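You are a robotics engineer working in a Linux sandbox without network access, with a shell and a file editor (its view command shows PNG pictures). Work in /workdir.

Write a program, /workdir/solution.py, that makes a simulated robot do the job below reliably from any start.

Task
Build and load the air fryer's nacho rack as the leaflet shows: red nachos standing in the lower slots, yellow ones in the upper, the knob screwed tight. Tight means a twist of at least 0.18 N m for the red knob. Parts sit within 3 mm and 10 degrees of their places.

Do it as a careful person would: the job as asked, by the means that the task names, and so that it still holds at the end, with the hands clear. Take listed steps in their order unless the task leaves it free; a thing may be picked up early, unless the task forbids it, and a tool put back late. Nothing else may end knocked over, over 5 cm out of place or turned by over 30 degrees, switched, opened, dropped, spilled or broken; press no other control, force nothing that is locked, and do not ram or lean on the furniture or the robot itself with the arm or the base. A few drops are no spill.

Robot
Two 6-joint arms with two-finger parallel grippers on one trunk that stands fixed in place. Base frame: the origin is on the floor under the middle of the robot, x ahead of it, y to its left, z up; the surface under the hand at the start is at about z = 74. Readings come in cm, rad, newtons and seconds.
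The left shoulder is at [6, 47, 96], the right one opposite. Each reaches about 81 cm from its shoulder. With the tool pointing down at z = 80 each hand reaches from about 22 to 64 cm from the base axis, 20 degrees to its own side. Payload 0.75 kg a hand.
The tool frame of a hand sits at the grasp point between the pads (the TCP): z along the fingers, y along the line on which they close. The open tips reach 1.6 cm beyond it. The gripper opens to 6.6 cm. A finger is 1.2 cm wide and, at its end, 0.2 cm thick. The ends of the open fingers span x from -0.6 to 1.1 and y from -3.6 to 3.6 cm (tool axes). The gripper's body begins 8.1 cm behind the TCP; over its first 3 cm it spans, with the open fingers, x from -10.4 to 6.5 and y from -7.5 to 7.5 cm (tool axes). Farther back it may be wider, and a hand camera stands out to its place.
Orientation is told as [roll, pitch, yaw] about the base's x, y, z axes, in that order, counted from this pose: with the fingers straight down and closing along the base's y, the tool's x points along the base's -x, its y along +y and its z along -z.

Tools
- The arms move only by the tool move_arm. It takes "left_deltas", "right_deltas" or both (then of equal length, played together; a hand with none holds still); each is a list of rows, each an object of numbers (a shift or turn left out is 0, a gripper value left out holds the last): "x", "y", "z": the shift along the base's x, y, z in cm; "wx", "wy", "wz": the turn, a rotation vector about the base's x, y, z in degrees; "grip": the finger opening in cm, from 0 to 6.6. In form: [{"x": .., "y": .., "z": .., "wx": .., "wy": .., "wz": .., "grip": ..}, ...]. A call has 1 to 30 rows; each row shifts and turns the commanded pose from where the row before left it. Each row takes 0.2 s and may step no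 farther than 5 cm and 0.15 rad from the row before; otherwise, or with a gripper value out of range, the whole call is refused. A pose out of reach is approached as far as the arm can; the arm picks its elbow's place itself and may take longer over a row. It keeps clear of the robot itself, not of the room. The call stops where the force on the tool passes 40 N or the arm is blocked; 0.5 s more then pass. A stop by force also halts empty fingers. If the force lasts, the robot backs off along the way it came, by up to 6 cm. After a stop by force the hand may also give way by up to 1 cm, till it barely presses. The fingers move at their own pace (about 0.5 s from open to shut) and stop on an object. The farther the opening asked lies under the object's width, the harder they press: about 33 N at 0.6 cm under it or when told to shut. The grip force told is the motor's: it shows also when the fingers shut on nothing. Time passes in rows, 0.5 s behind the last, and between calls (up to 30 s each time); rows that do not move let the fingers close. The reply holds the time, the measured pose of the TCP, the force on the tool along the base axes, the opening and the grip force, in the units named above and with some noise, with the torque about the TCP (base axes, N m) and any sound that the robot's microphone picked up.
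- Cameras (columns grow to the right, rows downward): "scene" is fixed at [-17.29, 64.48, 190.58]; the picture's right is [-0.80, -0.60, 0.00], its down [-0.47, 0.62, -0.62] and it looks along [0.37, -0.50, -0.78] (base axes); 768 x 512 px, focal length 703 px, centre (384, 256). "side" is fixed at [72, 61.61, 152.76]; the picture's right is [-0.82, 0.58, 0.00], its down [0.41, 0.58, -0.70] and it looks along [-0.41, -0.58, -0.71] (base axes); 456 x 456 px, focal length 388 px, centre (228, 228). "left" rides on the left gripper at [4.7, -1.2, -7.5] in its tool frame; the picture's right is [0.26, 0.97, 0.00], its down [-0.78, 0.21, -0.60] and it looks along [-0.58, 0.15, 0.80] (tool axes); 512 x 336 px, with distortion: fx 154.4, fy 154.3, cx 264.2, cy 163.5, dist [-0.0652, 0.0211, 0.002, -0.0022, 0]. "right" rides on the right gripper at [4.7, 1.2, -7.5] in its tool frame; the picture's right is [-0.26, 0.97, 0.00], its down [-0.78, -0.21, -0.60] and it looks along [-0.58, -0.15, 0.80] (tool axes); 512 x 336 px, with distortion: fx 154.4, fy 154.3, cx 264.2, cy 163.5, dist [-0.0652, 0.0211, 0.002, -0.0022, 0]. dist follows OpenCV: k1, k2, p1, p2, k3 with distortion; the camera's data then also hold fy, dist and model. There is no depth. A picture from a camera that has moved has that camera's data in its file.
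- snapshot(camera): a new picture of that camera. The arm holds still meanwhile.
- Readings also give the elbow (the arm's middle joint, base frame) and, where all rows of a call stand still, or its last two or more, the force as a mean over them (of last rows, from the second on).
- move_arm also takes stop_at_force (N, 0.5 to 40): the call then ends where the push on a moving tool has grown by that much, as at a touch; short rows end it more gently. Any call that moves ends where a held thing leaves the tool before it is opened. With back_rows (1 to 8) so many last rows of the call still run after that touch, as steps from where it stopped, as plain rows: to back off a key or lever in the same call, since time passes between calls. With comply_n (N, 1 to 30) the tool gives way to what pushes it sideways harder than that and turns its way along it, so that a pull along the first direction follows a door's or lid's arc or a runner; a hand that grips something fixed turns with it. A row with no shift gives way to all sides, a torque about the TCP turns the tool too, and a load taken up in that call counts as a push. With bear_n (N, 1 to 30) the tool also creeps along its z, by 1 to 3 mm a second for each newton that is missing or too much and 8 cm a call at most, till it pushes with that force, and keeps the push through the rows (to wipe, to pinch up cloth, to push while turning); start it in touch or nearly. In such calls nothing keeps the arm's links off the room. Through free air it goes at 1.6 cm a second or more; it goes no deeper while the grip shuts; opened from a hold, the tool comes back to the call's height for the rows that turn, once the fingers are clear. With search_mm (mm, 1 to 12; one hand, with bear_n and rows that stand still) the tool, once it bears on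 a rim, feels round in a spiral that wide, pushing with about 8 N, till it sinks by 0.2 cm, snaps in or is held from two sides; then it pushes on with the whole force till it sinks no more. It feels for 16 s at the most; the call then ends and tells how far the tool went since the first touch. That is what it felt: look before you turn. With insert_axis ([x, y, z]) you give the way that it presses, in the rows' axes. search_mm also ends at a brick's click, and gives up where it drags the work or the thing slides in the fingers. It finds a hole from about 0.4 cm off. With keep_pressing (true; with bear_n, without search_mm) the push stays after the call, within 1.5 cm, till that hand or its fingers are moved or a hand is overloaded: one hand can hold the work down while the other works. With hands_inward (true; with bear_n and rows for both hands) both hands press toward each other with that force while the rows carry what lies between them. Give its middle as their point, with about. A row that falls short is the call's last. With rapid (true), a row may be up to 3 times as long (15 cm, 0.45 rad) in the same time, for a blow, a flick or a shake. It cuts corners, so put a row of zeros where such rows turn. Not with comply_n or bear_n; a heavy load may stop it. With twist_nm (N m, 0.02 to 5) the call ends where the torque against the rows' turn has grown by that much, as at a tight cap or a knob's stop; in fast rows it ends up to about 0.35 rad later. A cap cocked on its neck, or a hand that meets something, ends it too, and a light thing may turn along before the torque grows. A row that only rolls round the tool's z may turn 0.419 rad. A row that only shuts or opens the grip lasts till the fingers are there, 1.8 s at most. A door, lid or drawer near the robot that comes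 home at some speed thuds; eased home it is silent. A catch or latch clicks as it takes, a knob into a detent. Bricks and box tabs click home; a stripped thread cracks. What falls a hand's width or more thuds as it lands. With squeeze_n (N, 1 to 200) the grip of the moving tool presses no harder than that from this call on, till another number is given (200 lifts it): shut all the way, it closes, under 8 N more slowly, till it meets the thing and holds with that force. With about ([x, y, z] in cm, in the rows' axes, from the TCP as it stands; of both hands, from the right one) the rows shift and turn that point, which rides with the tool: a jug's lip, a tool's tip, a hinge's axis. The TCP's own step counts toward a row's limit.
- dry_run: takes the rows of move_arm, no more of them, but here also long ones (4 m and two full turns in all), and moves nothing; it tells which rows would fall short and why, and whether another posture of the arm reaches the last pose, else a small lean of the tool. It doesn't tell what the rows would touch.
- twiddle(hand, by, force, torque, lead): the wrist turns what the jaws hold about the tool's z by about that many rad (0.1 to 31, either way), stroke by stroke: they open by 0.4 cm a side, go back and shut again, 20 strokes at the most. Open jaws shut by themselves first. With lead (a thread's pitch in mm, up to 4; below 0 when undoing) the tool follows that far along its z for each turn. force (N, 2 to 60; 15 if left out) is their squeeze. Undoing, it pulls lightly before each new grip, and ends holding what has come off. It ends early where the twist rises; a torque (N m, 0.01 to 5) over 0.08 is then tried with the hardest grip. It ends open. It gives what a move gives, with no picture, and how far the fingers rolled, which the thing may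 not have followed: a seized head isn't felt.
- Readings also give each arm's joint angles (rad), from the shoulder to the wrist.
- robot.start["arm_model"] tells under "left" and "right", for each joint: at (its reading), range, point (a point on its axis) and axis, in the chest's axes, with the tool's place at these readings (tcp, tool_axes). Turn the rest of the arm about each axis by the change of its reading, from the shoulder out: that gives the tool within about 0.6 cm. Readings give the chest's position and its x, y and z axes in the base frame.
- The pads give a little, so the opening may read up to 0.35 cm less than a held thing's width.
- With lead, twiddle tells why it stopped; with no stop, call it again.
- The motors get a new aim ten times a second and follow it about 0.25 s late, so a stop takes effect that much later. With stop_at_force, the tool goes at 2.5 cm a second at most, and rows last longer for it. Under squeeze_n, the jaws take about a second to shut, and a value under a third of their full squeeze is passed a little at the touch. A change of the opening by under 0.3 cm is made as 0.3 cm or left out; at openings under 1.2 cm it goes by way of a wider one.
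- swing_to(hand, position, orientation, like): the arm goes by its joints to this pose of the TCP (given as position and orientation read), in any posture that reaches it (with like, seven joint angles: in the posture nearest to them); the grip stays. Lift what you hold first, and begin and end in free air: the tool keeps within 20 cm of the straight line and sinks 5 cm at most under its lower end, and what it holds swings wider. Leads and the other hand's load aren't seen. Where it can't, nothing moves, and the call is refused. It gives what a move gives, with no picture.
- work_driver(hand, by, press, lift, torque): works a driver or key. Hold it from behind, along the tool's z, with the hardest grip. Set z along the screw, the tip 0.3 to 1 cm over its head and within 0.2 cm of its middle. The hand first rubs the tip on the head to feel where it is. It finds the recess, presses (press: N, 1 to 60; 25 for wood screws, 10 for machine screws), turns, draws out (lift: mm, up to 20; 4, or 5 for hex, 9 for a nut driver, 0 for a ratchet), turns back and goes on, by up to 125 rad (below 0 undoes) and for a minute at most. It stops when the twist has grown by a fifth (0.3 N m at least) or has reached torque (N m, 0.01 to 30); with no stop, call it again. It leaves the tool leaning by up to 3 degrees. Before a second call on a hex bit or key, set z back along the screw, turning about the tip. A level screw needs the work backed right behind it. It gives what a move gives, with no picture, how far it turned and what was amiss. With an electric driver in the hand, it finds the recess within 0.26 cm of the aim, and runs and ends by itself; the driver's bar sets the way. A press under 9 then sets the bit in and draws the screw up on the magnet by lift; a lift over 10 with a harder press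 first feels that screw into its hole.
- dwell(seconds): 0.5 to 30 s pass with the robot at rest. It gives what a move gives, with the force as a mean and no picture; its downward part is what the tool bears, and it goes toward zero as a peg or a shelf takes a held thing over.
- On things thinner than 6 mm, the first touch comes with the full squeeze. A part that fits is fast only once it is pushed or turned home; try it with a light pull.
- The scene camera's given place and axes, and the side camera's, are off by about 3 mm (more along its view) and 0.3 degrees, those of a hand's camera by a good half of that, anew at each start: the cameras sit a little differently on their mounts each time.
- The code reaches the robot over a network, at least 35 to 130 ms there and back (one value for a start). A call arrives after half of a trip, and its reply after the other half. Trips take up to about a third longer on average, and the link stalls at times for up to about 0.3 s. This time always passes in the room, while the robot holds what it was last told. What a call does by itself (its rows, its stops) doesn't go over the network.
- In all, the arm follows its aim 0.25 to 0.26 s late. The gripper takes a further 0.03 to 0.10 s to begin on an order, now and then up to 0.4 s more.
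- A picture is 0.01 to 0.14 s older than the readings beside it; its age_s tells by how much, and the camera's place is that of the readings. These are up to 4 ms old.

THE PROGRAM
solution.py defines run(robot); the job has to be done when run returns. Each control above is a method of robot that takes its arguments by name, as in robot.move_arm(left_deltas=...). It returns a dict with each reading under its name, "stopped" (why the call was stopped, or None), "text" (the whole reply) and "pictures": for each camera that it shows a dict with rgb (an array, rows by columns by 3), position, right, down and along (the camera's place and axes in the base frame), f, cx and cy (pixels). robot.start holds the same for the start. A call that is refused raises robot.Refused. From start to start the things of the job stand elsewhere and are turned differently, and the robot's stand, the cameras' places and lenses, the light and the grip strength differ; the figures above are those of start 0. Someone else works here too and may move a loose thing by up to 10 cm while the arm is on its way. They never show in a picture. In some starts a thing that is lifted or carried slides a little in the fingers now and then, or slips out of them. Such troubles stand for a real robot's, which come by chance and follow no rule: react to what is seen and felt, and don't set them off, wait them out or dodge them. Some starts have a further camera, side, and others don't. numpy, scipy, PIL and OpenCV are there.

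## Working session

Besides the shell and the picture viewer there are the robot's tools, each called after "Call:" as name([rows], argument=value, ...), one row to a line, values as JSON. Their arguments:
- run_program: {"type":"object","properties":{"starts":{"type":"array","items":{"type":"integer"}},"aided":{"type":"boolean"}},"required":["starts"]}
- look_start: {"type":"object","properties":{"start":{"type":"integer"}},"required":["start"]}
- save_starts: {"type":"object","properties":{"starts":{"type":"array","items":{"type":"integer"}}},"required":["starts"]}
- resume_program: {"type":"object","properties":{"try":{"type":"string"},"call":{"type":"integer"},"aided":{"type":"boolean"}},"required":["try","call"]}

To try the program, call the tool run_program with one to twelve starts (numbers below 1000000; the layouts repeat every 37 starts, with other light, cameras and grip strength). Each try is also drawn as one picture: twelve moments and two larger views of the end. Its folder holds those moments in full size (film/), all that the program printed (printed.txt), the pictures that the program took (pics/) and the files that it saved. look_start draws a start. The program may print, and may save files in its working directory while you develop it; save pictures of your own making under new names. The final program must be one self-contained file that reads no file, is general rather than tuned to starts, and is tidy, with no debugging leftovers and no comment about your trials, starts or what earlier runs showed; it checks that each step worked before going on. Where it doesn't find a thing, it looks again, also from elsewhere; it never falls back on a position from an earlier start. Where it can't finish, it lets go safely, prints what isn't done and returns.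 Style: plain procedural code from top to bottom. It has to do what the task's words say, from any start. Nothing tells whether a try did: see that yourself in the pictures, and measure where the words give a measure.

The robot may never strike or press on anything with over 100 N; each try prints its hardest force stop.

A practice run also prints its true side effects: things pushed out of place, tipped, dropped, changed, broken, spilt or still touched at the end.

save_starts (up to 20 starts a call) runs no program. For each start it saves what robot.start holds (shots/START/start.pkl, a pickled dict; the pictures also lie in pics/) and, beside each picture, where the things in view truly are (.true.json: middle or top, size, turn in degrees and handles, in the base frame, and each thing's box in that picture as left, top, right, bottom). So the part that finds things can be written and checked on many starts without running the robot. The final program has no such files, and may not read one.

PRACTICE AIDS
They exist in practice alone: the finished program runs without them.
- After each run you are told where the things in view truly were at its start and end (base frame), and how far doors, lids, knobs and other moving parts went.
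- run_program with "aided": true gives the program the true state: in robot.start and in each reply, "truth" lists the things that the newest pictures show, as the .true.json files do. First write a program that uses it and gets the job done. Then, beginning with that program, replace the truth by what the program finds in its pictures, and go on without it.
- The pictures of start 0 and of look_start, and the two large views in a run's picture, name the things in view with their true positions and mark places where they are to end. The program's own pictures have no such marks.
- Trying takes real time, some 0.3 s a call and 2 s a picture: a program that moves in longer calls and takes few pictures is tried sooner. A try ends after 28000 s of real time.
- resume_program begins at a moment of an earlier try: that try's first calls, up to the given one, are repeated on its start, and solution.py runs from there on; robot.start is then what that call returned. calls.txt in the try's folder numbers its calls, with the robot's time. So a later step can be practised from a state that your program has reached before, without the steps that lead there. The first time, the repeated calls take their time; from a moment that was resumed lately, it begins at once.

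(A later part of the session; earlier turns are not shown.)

```bash
cd /workdir && cat src/b_see.py src/c_cal.py
```

```text
# ---------------------------------------------------------------- pictures

UNSEEN, BLUE, WOOD, RED, DARK, GREY = range(6)
CELL = 0.4
TABLE_COLOUR = np.array([128.0, 147.0, 168.0])
FINGER = np.array([(x, y, z) for x, z, thick in ((0.75, 1.7, 0.4), (-0.7, 1.7, 0.4), (1.1, -0.5, 1.2), (1.7, -3.0, 3.4),
                                                  (2.2, -6.0, 3.6), (-2.2, -6.5, 3.6)) for y in (-0.03, thick)])


def camera_pose(picture):
    pose = shift(*picture["position"])
    pose[:3, :3] = Rotation.from_matrix(np.array([picture[k] for k in ("right", "down", "along")]).T).as_matrix()
    return pose


def project(view, points):
    local = apply(inv(view.pose), points)
    depth = np.maximum(local[..., 2], 0.05)
    x, y = np.clip(local[..., 0] / depth, -3, 3), np.clip(local[..., 1] / depth, -3, 3)
    k1, k2, p1, p2, k3 = view.dist
    r = x * x + y * y
    g = 1 + r * (k1 + r * (k2 + r * k3))
    x, y = x * g + 2 * p1 * x * y + p2 * (r + 2 * x * x), y * g + p1 * (r + 2 * y * y) + 2 * p2 * x * y
    return np.stack([x, y], -1) * view.focal + view.centre


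def outline(view, body, spacing=2.5):
    """Points round the silhouette of a convex body, and the silhouette's direction at each."""
    local = apply(inv(view.pose), body)
    flat = local[:, :2] / np.maximum(local[:, 2:], 0.05)
    corners = body[cv2.convexHull(flat.astype(np.float32), returnPoints=False).ravel()]
    sides = np.roll(corners, -1, 0) - corners
    pixels = project(view, corners)
    run = np.r_[0, np.cumsum(np.linalg.norm(np.roll(pixels, -1, 0) - pixels, axis=1) + 1e-9)]
    count = int(np.clip(run[-1] / spacing, 20, 240))
    at = np.interp((np.arange(count) + 0.5) / count * run[-1], run, np.arange(len(run)))
    k = at.astype(int)
    return corners[k] + sides[k] * (at - k)[:, None], sides[k] / np.linalg.norm(sides[k], axis=1)[:, None]


def cover(view, body):
    """The pixels that a convex body hides."""
    mask = np.zeros(view.rgb.shape[:2], np.uint8)
    cv2.fillPoly(mask, [np.rint(project(view, outline(view, body)[0])).astype(np.int32)], 1)
    return mask > 0


def grow(mask, cells):
    size = 2 * cells + 1
    return cv2.dilate(mask.astype(np.uint8), cv2.getStructuringElement(cv2.MORPH_ELLIPSE, (size, size))) > 0


def table_tint(picture):
    """The gains that give the table, the bluest large thing in the picture, its usual colour."""
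    rgb = cv2.GaussianBlur(np.asarray(picture["rgb"], np.float32), (0, 0), 2).reshape(-1, 3)
    rgb = rgb[rgb[:, 1] > 85]
    blueness = np.log(rgb[:, 2] + 1) - np.log(rgb[:, 0] + 1)
    return TABLE_COLOUR / np.median(rgb[blueness > np.percentile(blueness, 96) - 0.1], 0)


def make_view(arm, picture):
    """A picture of a hand's camera, with balanced colours and the camera's true pose."""
    rgb = np.asarray(picture["rgb"])
    view = SimpleNamespace(rgb=(rgb * arm.tint).astype(np.float32), dist=picture.get("dist", np.zeros(5)),
                           focal=np.array([picture["f"], picture.get("fy", picture["f"])]),
                           centre=np.array([picture["cx"], picture["cy"]]) - 0.5,
                           q=inverse(arm, camera_pose(picture) @ inv(arm.mount)))
    view.tool = forward(arm, view.q + arm.offsets)
    view.pose = view.tool @ arm.lens
    fingers = [cover(view, apply(view.tool, (FINGER + (0, arm.opening / 2, 0)) * (1, side, 1))) for side in (-1, 1)]
    view.clear = ~grow(fingers[0] | fingers[1], 2)
    return view


def look(arm):
    return make_view(arm, job.robot.snapshot(camera=arm.side)["pictures"][arm.side])


def labels(view):
    """The kind of colour of each pixel."""
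    r, g, b = np.moveaxis(cv2.GaussianBlur(view.rgb, (0, 0), 0.7), 2, 0)
    warm = r - b > 12 + 0.2 * r
    return np.select([~view.clear, warm & (r > 1.75 * g), warm, g < 80, b - r > 8 + 0.09 * g, g < 95],
                     [UNSEEN, RED, WOOD, DARK, BLUE, DARK], GREY).astype(np.uint8)


def sample(view, image, points):
    """The image's values at points of the room; NaN where the camera does not see them."""
    pixels = project(view, points).astype(np.float32)
    values = cv2.remap(np.where(view.clear, image, np.nan).astype(np.float32), pixels[..., 0], pixels[..., 1],
                       cv2.INTER_LINEAR, borderValue=np.nan)
    return np.where(apply(inv(view.pose), points)[..., 2] > 0.5, values, np.nan)


def grid(middle, half, cell, z):
    steps = np.arange(-round(half / cell), round(half / cell) + 1) * cell
    return np.stack(np.broadcast_arrays(middle[0] + steps[:, None], middle[1] + steps, z), -1)


def find_edges(view, image, bodies, width):
    """Where the image rises most steeply on the way out of each body, near its silhouette."""
    points, along = map(np.concatenate, zip(*[outline(view, body) for body in bodies]))
    pixels = project(view, points)
    normals = (project(view, points + 0.01 * along) - pixels)[:, ::-1] * (1, -1)
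    normals /= np.linalg.norm(normals, axis=1)[:, None] + 1e-12
    steps = np.arange(-width - 1.5, width + 1.51, 0.25)
    probes = pixels[:, None] + normals[:, None] * steps[:, None]
    profile = map_coordinates(image, [probes[..., 1], probes[..., 0]], order=1, cval=np.nan)
    seen = np.isfinite(profile).all(1)
    rise = np.nan_to_num(profile[:, 8:] - profile[:, :-8])
    steps = steps[4:-4]
    k = 2 + (rise * np.exp(-0.3 * (steps / width) ** 2))[:, 2:-2].argmax(1)
    before, peak, after = (rise[np.arange(len(k)), k + d] for d in (-2, 0, 2))
    found = seen & (peak > 7) & (peak >= np.maximum(before, after))
    offset = steps[k] + 0.25 * (before - after) / np.minimum(before - 2 * peak + after, -1e-6)
    return points[found], (pixels + normals * offset[:, None])[found], normals[found], seen.sum()


def fit(views, paint, bodies, pose, spread, widths=(6, 3, 2, 1.5)):
    """Fit a thing's pose to its edges in the views.

    paint(view) gives an image that is lower inside the bodies than outside, NaN where it must not
    be used. spread says how far the pose may be off, along and about the thing's own axes.
    Returns the pose, the share of the visible outline that lies on edges, and how many points do.
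    """
    images = [np.where(view.clear, gaussian_filter(paint(view), 0.6), np.nan) for view in views]
    spread, change = np.array(spread, float), np.zeros(6)
    for width in widths:
        now = pose @ nudge(change * spread)
        edges = [find_edges(view, image, [apply(now, body) for body in bodies], width)
                 for view, image in zip(views, images)]

        def misses(x):
            moved = pose @ nudge(x * spread) @ inv(now)
            return np.concatenate([((project(view, apply(moved, points)) - pixels) * normals).sum(1)
                                   for view, (points, pixels, normals, _) in zip(views, edges)])

        for _ in range(5):
            miss = misses(change)
            slope = np.array([misses(change + 1e-4 * e) - miss for e in np.eye(6)]).T / 1e-4
            weight = 1 / (1 + (miss / (0.25 * width)) ** 2) / (0.5 * width) ** 2
            change -= np.linalg.solve(slope.T * weight @ slope + np.eye(6), slope.T @ (weight * miss) + change)
    good = int((abs(misses(change)) < 0.7).sum())
    return pose @ nudge(change * spread), good / max(sum(edge[3] for edge in edges), 1), good


def ring(radius, z, count=40, x=0.0, y=0.0):
    angles = np.arange(count) * 2 * np.pi / count
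    return np.c_[x + radius * np.cos(angles), y + radius * np.sin(angles), np.full(count, z)]


def top_view(views, middle, half, z):
    """Colour kinds on a level plane, each cell taken from the camera most nearly above it."""
    points = grid(middle, half, CELL, z)
    kinds, nearest = np.zeros(points.shape[:2], np.uint8), np.full(points.shape[:2], np.inf)
    for view in views:
        pixels = project(view, points).astype(np.float32)
        seen = cv2.remap(labels(view), pixels[..., 0], pixels[..., 1], cv2.INTER_NEAREST)
        distance = apart(points.T, view.pose[:3, 3]).T
        better = (seen != UNSEEN) & (distance < nearest) & (apply(inv(view.pose), points)[..., 2] > 0.5)
        kinds[better], nearest[better] = seen[better], distance[better]
    return points, kinds


def stand_out(kinds, wanted, outside):
    """For each cell, how well a shape there has the wanted colours and bare table round it.

    outside holds the distance from the shape's rim for the cells round its middle, below 0 within it.
    """
    means = []
    for part, mask in ((outside < 0, np.isin(kinds, wanted)), ((outside > 0.3) & (outside < 2), kinds > BLUE)):
        kernel = (part / part.sum()).astype(np.float32)
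        share, total = (cv2.filter2D(m.astype(np.float32), -1, kernel, borderType=cv2.BORDER_CONSTANT)
                        for m in (kinds != UNSEEN, mask))
        means.append(np.where(share > 0.35, total / np.maximum(share, 0.35), np.nan))
    return np.nan_to_num(means[0] - 0.7 * means[1])


def find_discs(views, colours, radius, z, near, within):
    """The places near a point where a disc of those colours stands out from the table, best first."""
    points, kinds = top_view(views, near, within + radius + 2, z)
    score = stand_out(kinds, colours, np.hypot(*grid((0, 0), radius + 2, CELL, 0).T[:2]) - radius)
    score *= apart(points.T, near).T <= within
    found = []
    while score.max() > 0.33 and len(found) < 30:
        found.append(points[np.unravel_index(score.argmax(), score.shape)])
        score *= apart(points.T, found[-1]).T > radius + 2
    return found


# ---------------------------------------------------------------- the racks

PLATE = 0.27
HOLE_PLACES = [(r * np.cos(a), r * np.sin(a), size) for r, size in ((6.8, 0.733), (4.8, 0.575))
               for a in (22.5 + 45 * np.arange(8)) * DEG]
HOLES = [ring(size, PLATE, 16, x, y) for x, y, size in HOLE_PLACES]


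def rack_paint(view):
    return view.rgb[..., 0]


def match_holes(view, pose, within, degrees=22.5):
    """The shift and turn in its plane that best lay a rack's holes on dark spots."""
    cell = 0.15
    points = grid((0, 0), within + 7.5, cell, PLATE)
    image = sample(view, np.log(rack_paint(view) + 20), apply(pose, points))
    seen = np.isfinite(image)

    def blur(size):
        return gaussian_filter(np.nan_to_num(image), size / cell) / (gaussian_filter(seen * 1.0, size / cell) + 1e-6)

    spots = gaussian_filter(np.clip(blur(0.75) - blur(0.3), -0.1, 0.1) * seen, 0.2 / cell)
    middle, span = len(points) // 2, int(within / cell)
    best = (-np.inf, pose)
    for yaw in np.arange(-degrees, degrees, 1.5) * DEG:
        cells = middle + np.rint(apply(turn(z=yaw), HOLE_PLACES)[:, :2] / cell).astype(int)
        score = sum(spots[i - span:i + span + 1, j - span:j + span + 1] for i, j in cells)
        i, j = np.unravel_index(score.argmax(), score.shape)
        if score[i, j] > best[0]:
            best = score[i, j], pose @ placed((i - span) * cell, (j - span) * cell, 0, yaw)
    return best[1]


def see_rack_freely(view, near):
    """A rack on the table as a camera of unknown tilt sees it, or None."""
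    for middle in find_discs([view], [GREY], 8.4, job.table + 0.5, near, 13)[:2]:
        guess = match_holes(view, shift(middle[0], middle[1], job.table), 1.2)
        for yaw in (0, 22.5 * DEG):
            pose, share, count = fit([view], rack_paint, HOLES, guess @ turn(z=yaw), (1, 1, 1, 0.08, 0.08, 0.05),
                                     (4, 3, 2, 1.5))
            if share > 0.55 and count > 50:
                return pose
    return None


def solve_calibration(arm, sights):
    """Fit the joints' offsets and the camera's seat so that all views show the rack in one place."""
    last = forward(arm, sights[-1][0] + arm.offsets) @ arm.lens @ sights[-1][1]
    doubt = np.r_[0.012, 0.015, 0.015, 0.06, 0.06, 0.06, [0.15] * 3, [0.004] * 3, 5, 5, 0.1, 1]

    def rack(x):
        return placed(last[0, 3] + x[12], last[1, 3] + x[13], job.table + x[14], yaw_of(last) + x[15])

    def errors(x):
        rows = np.array([gap(rack(x), forward(arm, q + x[:6]) @ arm.mount @ nudge(x[6:12]) @ seen)
                         for q, seen in sights])
        rows[:, 5] = wrap(rows[:, 5], 45 * DEG)
        return rows / (0.04, 0.04, 0.05, 0.004, 0.004, 0.002)

    x = doubt * least_squares(lambda u: np.r_[errors(u * doubt).ravel(), u], np.r_[arm.offsets, [0] * 10] / doubt,
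                              loss="soft_l1", f_scale=2).x
    arm.offsets, arm.lens = x[:6], arm.mount @ nudge(x[6:12])
    return rack(x), abs(errors(x)).max()


def vantage(arm, target, distance, yaw=None, lean=0.0):
    """A pose within reach from which the camera sees the target, clear of the fingers."""
    facing = bearing(arm.shoulder, target)
    yaw = facing if yaw is None else yaw
    back = shift(0.22 * distance - 4.7, 0, 7.5 - distance)
    while abs(wrap(yaw - facing)) < 40 * DEG and lean < 45 * DEG and not reaches(arm, tool_at(target, yaw, lean) @ back):
        lean += 2 * DEG
    pose = tool_at(target, yaw, lean) @ back
    while not reaches(arm, pose):
        pose = shift(*-0.5 * heading(facing)) @ pose
    return pose


CALIBRATION_VIEWS = ((0, 0, 24), (45, 0, 20), (85, 28, 19), (95, 0, 16), (15, 0, 15), (-40, 0, 18), (-85, 28, 19),
                     (-95, 0, 21), (-10, 0, 19))


def calibrate(arm, rack):
    """Look at a rack from many sides, to learn where the hand truly is. Returns the rack's pose."""
    sights = []
    for k in range(3 * len(CALIBRATION_VIEWS)):
        yaw, lean, distance = CALIBRATION_VIEWS[k % len(CALIBRATION_VIEWS)]
        middle = rack[:3, 3]
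        travel(arm, vantage(arm, middle, distance, bearing(arm.shoulder, middle) + yaw * DEG, lean * DEG), 6.0, rest=1)
        view = look(arm)
        seen = see_rack_freely(view, middle)
        if seen is None:
            continue
        sights.append((view.q, inv(view.pose) @ seen))
        rack, worst = solve_calibration(arm, sights)
        if worst > 2.5: print('cal', k, six(seen), worst) #DEV
        while worst > 6 and len(sights) > 1:
            sights.pop(0)
            rack, worst = solve_calibration(arm, sights)
        if len(sights) == len(CALIBRATION_VIEWS):
            return rack
    return None
```

```bash
cd /workdir && cat src/d_find.py src/dev.py; cat tmp/ed.py; cat tmp/t9.py; cat tmp/sm.sh; cat tmp/res.py
```

```text
# ---------------------------------------------------------------- the things of the job

def tube(radius, low, high, count=40):
    return np.r_[ring(radius, low, count), ring(radius, high, count)]


def box(length, width, low, high):
    return np.array([(a * length / 2, b * width / 2, z) for a in (-1, 1) for b in (-1, 1) for z in (low, high)])


def dark_paint(view):
    return view.rgb[..., 2]


def black_paint(view):
    return 2 * view.rgb[..., 2] - view.rgb[..., 0]


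def steel_paint(view):
    return -view.rgb[..., 0]


def wood_paint(view):
    return view.rgb[..., 2] - view.rgb[..., 0]


def red_paint(view):
    return 2 * view.rgb[..., 1] - view.rgb[..., 0] - view.rgb[..., 2]


def yellow_paint(view):
    return -red_paint(view)


PAINTS = {"black": black_paint, "red": red_paint, "yellow": yellow_paint, "dark": dark_paint, "wood": wood_paint, "grey": rack_paint}
BOSS, SHOULDER, TIP = 1.1, 8.55, 10.1
POST_TIP = tube(0.3, SHOULDER, TIP, 16)
NACHO = np.array([(x + 0.35 * np.cos(a), y, z + 0.35 * np.sin(a)) for x, z in ((-2.23, 0.35), (2.23, 0.35), (0, 4.15))
                  for a in np.arange(12) * np.pi / 6 for y in (-0.15, 0.15)])
NACHO_BACK = np.array([(side * 2.0 * t, 0, 4.25 - 3.6 * t) for side in (-1, 1) for t in np.linspace(0, 0.6, 6)])

# Each thing's origin is under its middle. z: the height at which its colour is sought; pinch and width: where
# and how thick it is gripped; lean and reach: how far the tool may lean and the arm stretch with it; tilt: how
# far a nacho can tip over in its slots; opening: how wide the fingers may be between them.
THINGS = {
    "pan": dict(colours=[DARK], radius=8.9, height=1.6, z=1.0, pinch=8.0, width=0.95, lean=56, reach=56.3, paint="dark",
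                bodies=[np.r_[ring(8.76, 0, 60), ring(8.9, 1.53, 60)]], spin=1e-4),
    "rack": dict(colours=[GREY], radius=8.45, height=2.1, z=0.5, pinch=1.62, width=2.4, lean=34, reach=57.5, paint="grey",
                 bodies=HOLES, spin=0.3, tilt=9 * DEG, opening=3.0,
                 slots=[turn(z=45 * k * DEG) @ shift(5.3, 0, PLATE) for k in range(8)]),
    "riser": dict(colours=[DARK, GREY], radius=1.35, height=3.57, z=2.2, pinch=2.5, width=2.66, lean=50, reach=REACH,
                  paint="black", bodies=[tube(1.33, 0, 3.57, 24)], spin=1e-4),
    "knob": dict(colours=[RED], radius=1.35, height=3.06, z=2.5, pinch=2.2, width=2.65, lean=48, reach=REACH, paint="red",
                 bodies=[apply(turn(z=22.5 * DEG), tube(1.4, 1.75, 3.06, 8))], spin=0.3),
    "stand": dict(radius=8.0, z=1.2, paint="wood", bodies=[box(25.0, 7.17, 0, 1.17)], spin=0.1, tilt=4 * DEG, opening=2.4,
                  slots=[placed((k - 3.5) * 3.1, 0, 1.2, np.pi / 2) for k in range(8)]),
}


def new_thing(name):
    return SimpleNamespace(name=name, pose=None, foot=0.0, load=[None] * 8, along=[None] * 8, trouble=[0] * 8,
                           square=None, home=None, **THINGS[name])


def refit(thing, view, pose, spread=None):
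    """A thing's pose near the given one, and how well the picture bears it out, from 0 to 1."""
    if spread is None:
        spread = (1, 1, 0.15, 0.02, 0.02, thing.spin) if thing.foot else (1, 1, 0.05, 0.002, 0.002, thing.spin)
    widths = {"rack": (4, 3, 2, 1.5), "stand": (10, 6, 3, 2, 1.5)}.get(thing.name, (6, 3, 2, 1.5))
    pose, share, count = fit([view], PAINTS[thing.paint], thing.bodies, pose, spread, widths)
    if VERBOSE: print('  refit', thing.name, six(pose), round(share, 2), count) #DEV
    unhidden = 1 - 0.04 * sum(map(bool, thing.load)) if thing.name == "rack" else 1
    return pose, share / unhidden * min(1, count / (8 * thing.radius))


def guess_stand(views, near, within):
    """The rough pose of a nacho stand, its long axis pointing away from the robot, in a list."""
    points, kinds = top_view(views, near, within + 15, job.table + 1.5)
    reds = cv2.blur((kinds == RED).astype(np.float32), (25, 25)) > 0.004
    cells, best = grid((0, 0), 15, CELL, 0), (0.45, [])
    for yaw in np.arange(-88, 90, 4) * DEG:
        local = abs(apply(turn(z=-yaw), cells))
        score = stand_out(kinds, [WOOD, RED], np.maximum(local[..., 0] - 12.5, local[..., 1] - 3.7))
        score *= (apart(points.T, near).T <= within) * (0.7 + 0.3 * reds)
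        if score.max() > best[0]:
            best = score.max(), [placed(*points[np.unravel_index(score.argmax(), score.shape)][:2], job.table, yaw)]
    return best[1]


def guesses(thing, view, near, within):
    """Rough poses that a thing may have, within some distance of a place."""
    found, foot = [], job.table + thing.foot
    large = [other for other in job.loose if thing.name == "riser" and other.radius > 2]
    places = [middle for middle in find_discs([view], thing.colours, thing.radius, foot + thing.z, near, within)
              if between_stands(middle) and all(apart(middle, other.pose[:3, 3]) > 8.5 for other in large)]
    for middle in places[:6]:
        guess = shift(middle[0], middle[1], foot)
        if thing.name == "rack":
            guess = match_holes(view, guess, 1.2)
        if thing.name in ("rack", "knob"):
            found += [guess, guess @ turn(z=22.5 * DEG)]
        else:
            found += [shift(*k * heading(bearing(view.pose[:3, 3], middle))) @ guess for k in (0, -0.9, 0.9)]
    return found


def seek(thing, views, near, within):
    """The pose of a thing that stands within some distance of a place, or None."""
    rough = guess_stand(views, near, within) if thing.name == "stand" else None
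    best = 0.25 if rough else 0.55, None
    for view in views:
        for guess in guesses(thing, view, near, within) if rough is None else rough:
            pose, merit = refit(thing, view, guess)
            if thing.radius < 2:
                rim = outline(view, apply(pose, thing.bodies[0]))[0]
                merit *= np.isfinite(sample(view, view.clear, rim[None])).mean() ** 0.5
            merit -= 0.004 * apart(pose[:3, 3], view.pose[:3, 3])
            if merit > best[0]:
                best = merit, pose
    return best[1]


def note(thing, pose):
    """Keep a thing's pose. A rack on the post keeps the order of its slots, and tells where the pan is."""
    if thing is job.pan:
        pose = placed(*pose[:3, 3], yaw_of(thing.pose))
    if thing is job.tier:
        pose = pose @ turn(z=45 * DEG * round((yaw_of(thing.pose) - yaw_of(pose)) / (45 * DEG)))
        note(job.pan, shift(z=-thing.foot) @ pose)
    thing.pose = pose


def see_again(thing, view):
    """Refine a thing's pose from a picture. Returns whether it is still about where it was."""
    pose, merit = refit(thing, view, thing.pose)
    if merit < 0.45 and thing.name == "rack":
        pose, merit = refit(thing, view, match_holes(view, thing.pose, 0.9, 9))
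    if merit >= 0.45:
        note(thing, pose)
    return merit >= 0.45


def see_post(view):
    """Refine the pan's place from the bright tip of its post."""
    pose, share, count = fit([view], steel_paint, [POST_TIP], job.pan.pose, (0.3, 0.3, 0.02, 1e-4, 1e-4, 1e-4),
                             (5, 3, 2, 1.5))
    if VERBOSE: print('  post', six(pose), share, count) #DEV
    if share > 0.45 and count > 8 and apart(pose[:3, 3], job.pan.pose[:3, 3]) < 0.3:
        note(job.pan, pose)


def square_up(view, rack):
    """Turn a rack's pose by an eighth if need be, so that its axes lie as the square hole in its hub."""
    hole = box(0.95, 0.95, 2.09, 2.1)
    fits = [fit([view], rack_paint, [hole], rack.pose @ turn(z=yaw), (0.05, 0.05, 0.02, 1e-4, 1e-4, 1e-4), (2, 1.5))[1]
            for yaw in (0, 45 * DEG)]
    if VERBOSE: print('  square', fits) #DEV
    if fits[1] > fits[0]:
        rack.pose = rack.pose @ turn(z=45 * DEG)


def between_stands(point):
    return all(arm.stand.pose is None or side_of(arm) * apply(inv(arm.stand.pose), point)[1] < -3.5 for arm in job.arms)


def nacho_colour(views, pose, tilt):
    """'red' or 'yellow' for a nacho that stands at the pose, upright or tipped over by tilt, else None."""
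    value = 0.0
    for angle in (0, -tilt, tilt):
        values = [sample(view, red_paint(view), apply(pose @ turn(x=angle), NACHO_BACK)[None]) for view in views]
        if np.isfinite(values).sum() > 3:
            value = max(value, np.nanmedian(values), key=abs)
    if VERBOSE: print('  chroma', round(value)) #DEV
    return "red" if value < -20 else "yellow" if value > 12 else None


def floor_plan(views, near):
    """For each cell of the table: how far it is from the table's edge, and from things that are no parts of the job."""
    points, kinds = top_view(views, near, 70, job.table)
    blue = cv2.morphologyEx((kinds == BLUE).astype(np.uint8), cv2.MORPH_OPEN, np.ones((3, 3)))
    _, parts, stats, _ = cv2.connectedComponentsWithStats(blue)
    large = np.isin(parts, 1 + np.flatnonzero(stats[1:, cv2.CC_STAT_AREA] > 0.1 * stats[1:, cv2.CC_STAT_AREA].max()))
    table = np.zeros_like(blue)
    cv2.fillConvexPoly(table, cv2.convexHull(cv2.findNonZero(large.astype(np.uint8))), 1)
    taken = (table > 0) & (blue == 0)
    for x, y, radius, top in obstacles():
        taken &= apart(points.T, (x, y)).T > radius + 2.5
    taken = cv2.morphologyEx(taken.astype(np.uint8), cv2.MORPH_OPEN, np.ones((7, 7)))
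    edge, room, depth = (CELL * cv2.distanceTransform(m, cv2.DIST_L2, cv2.DIST_MASK_PRECISE)
                         for m in (table, 1 - taken, taken))
    return SimpleNamespace(points=points, edge=edge, room=room - depth)


def obstacles(without=()):
    """The things of the job as upright cylinders: x, y, radius and the height of the top."""
    found = []
    for thing in job.loose + [arm.stand for arm in job.arms]:
        if any(thing is other for other in without):
            continue
        if thing.name == "stand":
            found += [(*(thing.pose @ slot)[:2, 3], 3.8, job.table + 5.7) for slot in thing.slots]
        else:
            found.append((*thing.pose[:2, 3], thing.radius, job.table + thing.height))
    return found


# ---------------------------------------------------------------- looking round

def side_of(arm):
    return np.sign(arm.shoulder[1])


def park(arm):
    """Raise the hand and take it back to its own side."""
    home = tool_at(arm.shoulder + 30 * heading(-10 * DEG * side_of(arm)) + (0, 0, job.table + 24 - arm.shoulder[2]), 0)
    if apart(where(arm)[:3, 3], home[:3, 3]) > 3:
        travel(arm, home)


def travel(arm, pose, clear=None, **options):
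    """Go up, across at a safe height over the table, and down to the pose. The other arm makes way first."""
    if job.busy is not arm:
        other, job.busy = job.busy, None
        if other is not None:
            park(other)
        job.busy = arm
    if clear is None:
        clear = job.top + (6.5 if arm.holding else 4.0)
    stops = []
    for end in (where(arm), pose):
        high = shift(z=max(job.table + clear - end[2, 3], 0)) @ end
        while not reaches(arm, high) and high[2, 3] > end[2, 3] + 0.1:
            high = shift(*-0.3 * heading(bearing(arm.shoulder, high[:3, 3]))) @ high
        stops.append(high)
    return glide(arm, *stops, pose, **options)


def look_over(arm, middle, aside=0.0):
    """Pictures from high up that together show the table round a point."""
    views = []
    for ahead in (-15, 2, 19):
        travel(arm, vantage(arm, np.r_[middle[0] + ahead, middle[1] + aside, job.table], 36, 0.0))
        views.append(look(arm))
    return views


def locate(arm, thing):
    """Look for a thing where it was last seen, then farther round. Returns the pictures."""
    thing = job.tier if thing is job.pan and job.tier else thing
    last = thing.pose[:3, 3]
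    for distance, within in ((22, 12), (32, 16), (None, 45)):
        if distance is None:
            views = look_over(arm, last, 8 * side_of(arm))
        else:
            travel(arm, vantage(arm, last + (0, 0, thing.z), distance), rest=1)
            views = [look(arm)]
            if thing.radius > 2 and see_again(thing, views[0]):
                return views
        pose = seek(thing, views, last, within)
        if pose is not None:
            note(thing, pose)
            return views
    raise Unfinished("the %s was not found" % thing.name)


def agree_on_pan(middle):
    """Turn each arm's frame about its shoulder till both arms see the pan in the same place."""
    seen = [seek(job.pan, arm.views, middle, 40) for arm in job.arms]
    if any(pose is None for pose in seen):
        return
    levers = [np.cross((0, 0, 1), pose[:3, 3] - arm.shoulder)[:2] for arm, pose in zip(job.arms, seen)]
    angles = np.linalg.solve(np.c_[levers[0], -levers[1]], seen[1][:2, 3] - seen[0][:2, 3])
    print('agree', angles * 1000) #DEV
    if abs(angles).max() < 0.04:
        for arm, angle in zip(job.arms, angles):
            swing = shift(*arm.shoulder) @ turn(z=angle) @ shift(*-arm.shoulder)
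            arm.offsets[0] += angle
            for thing in arm.views + [arm.rack]:
                thing.pose = swing @ thing.pose


def survey():
    """Calibrate both arms on their racks, find all the things and map the table."""
    for arm in job.arms:
        home = arm.shoulder + 45 * heading(-33 * DEG * side_of(arm))
        seen = [make_view(arm, job.robot.start["pictures"][arm.side])]
        for aside in (0, -10, 10, None):
            places = find_discs(seen, [GREY], 8.4, job.table + 0.5, home, 24)
            arm.rack.pose = calibrate(arm, shift(*places[0])) if places else None
            if arm.rack.pose is not None or aside is None:
                break
            seen = look_over(arm, home, aside)
        need(arm.rack.pose is not None, "the %s rack was not found" % arm.side)
        arm.views = look_over(arm, arm.rack.pose[:3, 3])
    middle = (job.arms[0].rack.pose[:3, 3] + job.arms[1].rack.pose[:3, 3]) / 2
    agree_on_pan(middle)
    for aside in (-12, 12, None):
        views = job.arms[0].views + job.arms[1].views
        for arm in job.arms:
            if arm.stand.pose is None:
                arm.stand.pose = seek(arm.stand, arm.views, arm.rack.pose[:3, 3] + (5, 18 * side_of(arm), 0), 22)
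        for part in job.loose:
            if part.pose is None and (part is job.pan or job.pan.pose is not None):
                part.pose = seek(part, views, middle, 45)
        missing = [thing.name for thing in job.loose + [arm.stand for arm in job.arms] if thing.pose is None]
        if not missing or aside is None:
            break
        for arm in job.arms:
            arm.views = look_over(arm, arm.rack.pose[:3, 3] + (4, 0, 0), aside * side_of(arm))
    need(not missing, "not found: " + ", ".join(missing))
    job.floor = floor_plan(views, middle)
    for arm in job.arms: arm.views = None #DEV


def begin(robot):
    job.robot, job.table, job.busy, job.tier, job.top = robot, 74.0, None, None, TIP
    job.arms = [new_arm(side, robot.start) for side in ("left", "right")]
    job.pan, job.riser, job.knob = job.loose = [new_thing(name) for name in ("pan", "riser", "knob")]
    for arm in job.arms:
        arm.rack, arm.stand = new_thing("rack"), new_thing("stand")
        job.loose.append(arm.rack)
    take(robot.start)


# ---- development wrapper (never part of the final program)
import pickle, base64, zlib, time
np.set_printoptions(precision=2, suppress=True, linewidth=160)
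VERBOSE = False
DEV = SimpleNamespace(drives=[], n=0, log=[], moves=[], marks={}, last=None, truth=None)
class Spy:
    def __init__(s, robot): s._r = robot; s.Refused = robot.Refused; s.start = robot.start
    def __getattr__(s, name):
        f = getattr(s._r, name)
        def call(**kw):
            out = f(**kw); DEV.n += 1
            if name == 'snapshot':
                DEV.truth = out.get('truth')
                import sys
                fr = sys._getframe(1); tag = []
                while fr and len(tag) < 4: tag.append(fr.f_code.co_name); fr = fr.f_back
                arm = [a for a in job.arms if a.side == kw['camera']]
                DEV.log.append(dict(n=DEV.n, cam=kw['camera'], pic=dict(out['pictures'][kw['camera']]), truth=out.get('truth'), tag='<'.join(tag[1:]),
                                    job=freeze(('robot', 'floor'))))
            else:
                DEV.last = out
                DEV.moves.append((DEV.n, name, kw, {k: v for k, v in out.items() if k not in ('pictures', 'truth')}))
            return out
        return call
def freeze(skip):
    keep = [getattr(a, 'views', None) for a in job.arms]
    for a in job.arms: a.views = None
    out = pickle.dumps({k: v for k, v in vars(job).items() if k not in skip})
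    for a, v in zip(job.arms, keep): a.views = v
    return out
def mark(name):
    f = job.floor; small = SimpleNamespace(points=f.points[0, 0], edge=(f.edge * 4).clip(0, 100).astype(np.int8), room=(f.room * 4).clip(-100, 100).astype(np.int8), n=len(f.points))
    DEV.marks[name] = (DEV.n, base64.b64encode(zlib.compress(pickle.dumps((freeze(('robot', 'floor')), small)))).decode())
    print('MARK', name, DEV.n, 't', DEV.last and DEV.last['clock'])
def restore(robot, n, blob):
    state, f = pickle.loads(zlib.decompress(base64.b64decode(blob))); vars(job).update(pickle.loads(state)); job.robot = robot; DEV.n = n
    half = (f.n - 1) / 2 * CELL; job.floor = SimpleNamespace(points=grid(f.points + half, half, CELL, job.table), edge=f.edge / 4, room=f.room / 4)
def dump():
    open("out.txt", "w").write("\n".join(OUT) + "\n")
    pickle.dump(DEV.log, open('log.pkl', 'wb')); pickle.dump(DEV.moves, open('mov.pkl', 'wb')); pickle.dump(DEV.marks, open('marks.pkl', 'wb'))
    pickle.dump(DEV.drives, open('drives.pkl', 'wb'))
    if hasattr(DEV, 'extra'): pickle.dump(DEV.extra, open('extra.pkl', 'wb'))
def err(arm, pose):
    e = gap(pose, where(arm)); return np.r_[e[:3] * 10, e[3:] / DEG].round(1)
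def six(p): return np.r_[p[:3, 3], turn_of(turn(z=-yaw_of(p)) @ p)[:2] / DEG, yaw_of(p) / DEG]
import builtins
OUT = []
def print(*a):
    line = " ".join(str(x) for x in a); OUT.append(line)
    if line.startswith(("UNFIN", "DROP", "STOP", "!")): builtins.print(line[:160])
def run(robot):
    try: experiment(Spy(robot))
    except Unfinished as e: print("UNFINISHED", e)
    finally: dump()
def truth(name):
    T = DEV.truth['things'] if isinstance(DEV.truth, dict) else DEV.truth
    return [t for t in T or [] if name in t['name']]
def brief(reply): return ' | '.join(l for l in reply['text'].split('\n') if not l.startswith(('left', 'right', 'chest', 'clock', 'stops so')))
def true_radii():
    R = truth('rack'); N = truth('nacho')
    if not R: return ''
    top = max(R, key=lambda t: t['centre'][2]) if job.tier.foot > 5 else min(R, key=lambda t: apart(t['centre'], job.tier.pose[:3, 3]))
    out = [None] * 8
    for t in N:
        if apart(t['centre'], top['centre']) < 9 and 0 < t['centre'][2] - top['centre'][2] < 3:
            out[int(round((bearing(top['centre'], t['centre']) - yaw_of(job.tier.pose)) / (45 * DEG))) % 8] = round(float(apart(t['centre'], top['centre'])) - 5.3, 2)
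    return out
def sub(f,a,b,n=1):
    s=open(f).read(); assert s.count(a)>=1,(f,a); assert n==0 or s.count(a)==n,(f,a,s.count(a)); open(f,'w').write(s.replace(a,b))
def cut(f,start,end,new=''):
    s=open(f).read(); i=s.index(start); j=s.index(end,i) if end else len(s); open(f,'w').write(s[:i]+new+s[j:])
A,B,C,D,E,F,G,H=['/workdir/src/%s.py'%n for n in 'a_arm b_see c_cal d_find e_hand f_stack g_nacho h_run'.split()]
import sys,pickle,glob,numpy as np
np.set_printoptions(precision=2,suppress=True,linewidth=170)
step=int(sys.argv[2]) if len(sys.argv)>2 else 0
for dname in sorted(glob.glob(f'/workdir/runs/{sys.argv[1]}*')):
    L=pickle.load(open(dname+'/log.pkl','rb')); K=pickle.load(open(dname+'/marks.pkl','rb')); marks=sorted((v[0],k) for k,v in K.items() if len(k)==1)
    S=[]
    for e in L:
        T=e['truth']; T=T['things'] if isinstance(T,dict) else T
        pan=[t for t in T or [] if 'pan' in t['name']]
        if not pan: continue
        p=pan[0]; R=[t for t in T if 'rack' in t['name'] and abs(t['foot_top_z'][0]-75.1)<.15]
        if not R: continue
        r=np.full(8,np.nan)
        for t in T:
            d=np.subtract(t['centre'],R[0]['centre'])
            if 'red' in t['name'] and abs(np.hypot(*d[:2])-5.3)<.7 and abs(t['foot_top_z'][0]-75.4)<.15:
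                r[int(round((np.degrees(np.arctan2(d[1],d[0]))-p['yaw'])/45))%8]=np.hypot(*d[:2])-5.3
        if np.isfinite(r).all(): S.append((e['n'],r,e['tag'],p))
    print(dname[-8:],end=' ')
    if not S: print(); continue
    for n,k in marks:
        if k in '4567':
            s=min(S,key=lambda s:abs(s[0]-n)); print(f'|{k}| {s[1].mean():.2f}',end=' ')
    print('last',S[-1][1],'pan',S[-1][3]['centre'][:2])
    if step:
        last=None
        for n,r,tag,p in S:
            if last is None or abs(r-last).max()>.12 or abs(r.mean()-last.mean())>.03: print('   ',n,tag[:32].ljust(32),r,round(r.mean(),2),p['centre'][:2],p['yaw'],p['tilt']); last=r
#!/bin/bash
# sm.sh RUN [pattern]
for d in /workdir/runs/$1*; do echo "== $(basename $d)"; grep -E "${2:-^(inspect|tighten|knob over|MISS|NOT IN|wiggle|DROP|UNFIN|POSTURE|!|carry|stand off|Not done|Trace)}" $d/out.txt | cut -c1-170; done
import sys,pickle,glob
m=pickle.load(open(glob.glob(f'/workdir/runs/{sys.argv[1]}*')[0]+'/marks.pkl','rb')); n,b=m[sys.argv[2]]
open('/workdir/tmp/blob.py','w').write(f'N0={n}\nBLOB={b!r}\n'); print(n,len(b),{k:v[0] for k,v in m.items()})
```

```bash
cd /workdir && python3 tmp/t9.py 039; python3 tmp/t9.py 039_start14 1 | cut -c1-170; grep -E "^(stroke|tighten|MARK)" runs/039_start14/out.txt | cut -c1-190
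```

```text
9_start0 |4| -0.04 |5| -0.04 |6| -0.04 |7| -0.04 last [-0.08 -0.04  0.03 -0.08 -0.18 -0.02 -0.14  0.17] pan [34.8, -2.8]
_start10 
_start13 |4| 0.02 |5| -0.00 |6| 0.00 |7| -0.01 last [ 0.   -0.06 -0.04  0.09  0.08 -0.22  0.08 -0.  ] pan [41.9, 5.5]
_start14 |4| -0.02 |5| -0.05 |6| -0.08 |7| -0.11 last [ 0.07  0.06  0.05 -0.08 -0.29 -0.3  -0.38 -0.02] pan [38.9, 4.1]
_start16 |4| -0.01 |5| -0.02 |6| -0.08 |7| -0.21 last [-0.24 -0.13 -0.11 -0.23 -0.17 -0.02 -0.36 -0.4 ] pan [43.2, 5.9]
9_start3 |4| -0.05 |5| -0.03 |6| -0.06 |7| -0.04 last [-0.19 -0.06  0.11 -0.13  0.01  0.22 -0.1  -0.13] pan [36.9, -0.3]
_start14 |4| -0.02 |5| -0.05 |6| -0.08 |7| -0.11 last [ 0.07  0.06  0.05 -0.08 -0.29 -0.3  -0.38 -0.02] pan [38.9, 4.1]
    680 locate<centre_tier<fill_tier     [-0.2  -0.29 -0.28 -0.3   0.22 -0.09  0.02 -0.18] -0.14 [40.9, 4.1] -46.0 0
    740 look_at_slot<take_nacho<move_nac [-0.14 -0.2   0.15 -0.29  0.15 -0.2  -0.21 -0.2 ] -0.12 [40.9, 4.1] -46.0 0
    766 look_at_slot<take_nacho<move_nac [-0.24 -0.38  0.09  0.02  0.23 -0.09 -0.18 -0.19] -0.09 [40.9, 4.1] -46.0 0
    793 look_at_slot<take_nacho<move_nac [-0.16 -0.37  0.03  0.02 -0.05 -0.19 -0.16 -0.18] -0.13 [40.9, 4.1] -46.0 0
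    850 look_at_slot<take_nacho<move_nac [ 0.15 -0.4   0.   -0.1  -0.14 -0.1  -0.06  0.1 ] -0.07 [40.9, 4.1] -46.0 0
    877 locate<centre_tier<fill_tier     [ 0.07 -0.2   0.07 -0.1  -0.14 -0.1  -0.06  0.1 ] -0.04 [40.9, 4.1] -46.0 0
    952 locate<centre_tier<fill_tier     [ 0.08  0.1   0.   -0.08 -0.13 -0.09 -0.13  0.1 ] -0.02 [40.9, 4.1] -46.0 0
    1240 look_closely<regrip_knob<turn_kn [ 0.    0.06  0.06 -0.04 -0.08 -0.12 -0.2  -0.02] -0.04 [39.8, 3.7] -53.0 0
    1297 look_closely<regrip_knob<turn_kn [ 0.11  0.19  0.11 -0.08 -0.2  -0.3  -0.25 -0.  ] -0.05 [39.6, 3.8] -55.0 0
    1571 look_at_slot<take_nacho<move_nac [ 0.09  0.16  0.03 -0.13 -0.28 -0.35 -0.28  0.04] -0.09 [39.2, 3.8] -58.0 0
    1645 look_at_slot<set_nacho<move_nach [ 0.09  0.04  0.03 -0.06 -0.28 -0.35 -0.28  0.04] -0.1 [39.2, 3.9] -58.0 0
    1810 look_at_slot<set_nacho<move_nach [ 0.09  0.16 -0.03 -0.1  -0.41 -0.35 -0.29  0.02] -0.12 [39.1, 3.9] -58.0 0
    2040 look_at_slot<set_nacho<move_nach [ 0.09  0.04  0.03 -0.   -0.33 -0.35 -0.34  0.02] -0.11 [39.1, 4.0] -58.0 0
MARK survey 51 t 86.9
MARK 1 126 t 194.7
MARK 2 207 t 287.6
MARK 3 246 t 334.5
MARK 4 979 t 1227.5
MARK 5 1119 t 1389.5
stroke 1172 q5 2.54 [  41.46    3.94   83.42    0.      0.   -155.37] over seat 0.55 0.05 2.65 [([40.8, 3.8, 79.1], -45.0)]
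stroke 1193 q5 2.56 [ 40.98   4.04  83.4    0.     0.   -64.25] over seat 0.53 0.04 2.65 [([40.9, 3.6, 79.1], -46.0)]
stroke 1212 q5 2.55 [40.74  4.06 83.35  0.    0.   25.95] over seat 0.48 0.05 2.65 [([40.5, 3.7, 79.1], -49.0)]
stroke 1231 q5 2.55 [ 40.33   4.09  83.28   0.     0.   115.52] over seat 0.41 0.06 2.65 [([40.3, 3.7, 79.1], -50.0)]
stroke 1250 q5 2.55 [  40.      4.16   83.19    0.      0.   -154.97] over seat 0.32 0.05 2.65 [([39.8, 3.7, 79.1], -53.0)]
stroke 1270 q5 2.54 [ 40.13   4.14  83.14   0.     0.   -64.38] over seat 0.27 0.09 2.65 [([39.8, 3.7, 79.1], -53.0)]
stroke 1289 q5 2.55 [39.71  4.18 83.04  0.    0.   23.02] over seat 0.18 0.11 2.65 [([39.7, 3.7, 79.1], -55.0)]
stroke 1307 q5 2.55 [ 40.04   4.13  82.98   0.     0.   116.92] over seat 0.12 0.1 2.65 [([39.6, 3.8, 79.1], -55.0)]
tighten [-0.07  0.24  0.25  0.32] friction 0.06
stroke 1330 q5 0.9 [ 39.6    4.27  82.89   0.     0.   -60.78] over seat 0.02 0.06 2.65 [([39.6, 3.8, 79.1], -55.0)]
MARK 6 1336 t 1760.4
MARK 7 2598 t 3212.7
MARK 8 2634 t 3269.8
```

```bash
cd /workdir; ls runs | tail -20
```

```text
036_start5
036_start7
036_start8
036_start9
037_start13
037_start14
037_start15
037_start3
038_start0
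038_start10
038_start16
038_start3
038_start5
038_start9
039_start0
039_start10
039_start13
039_start14
039_start16
039_start3
```

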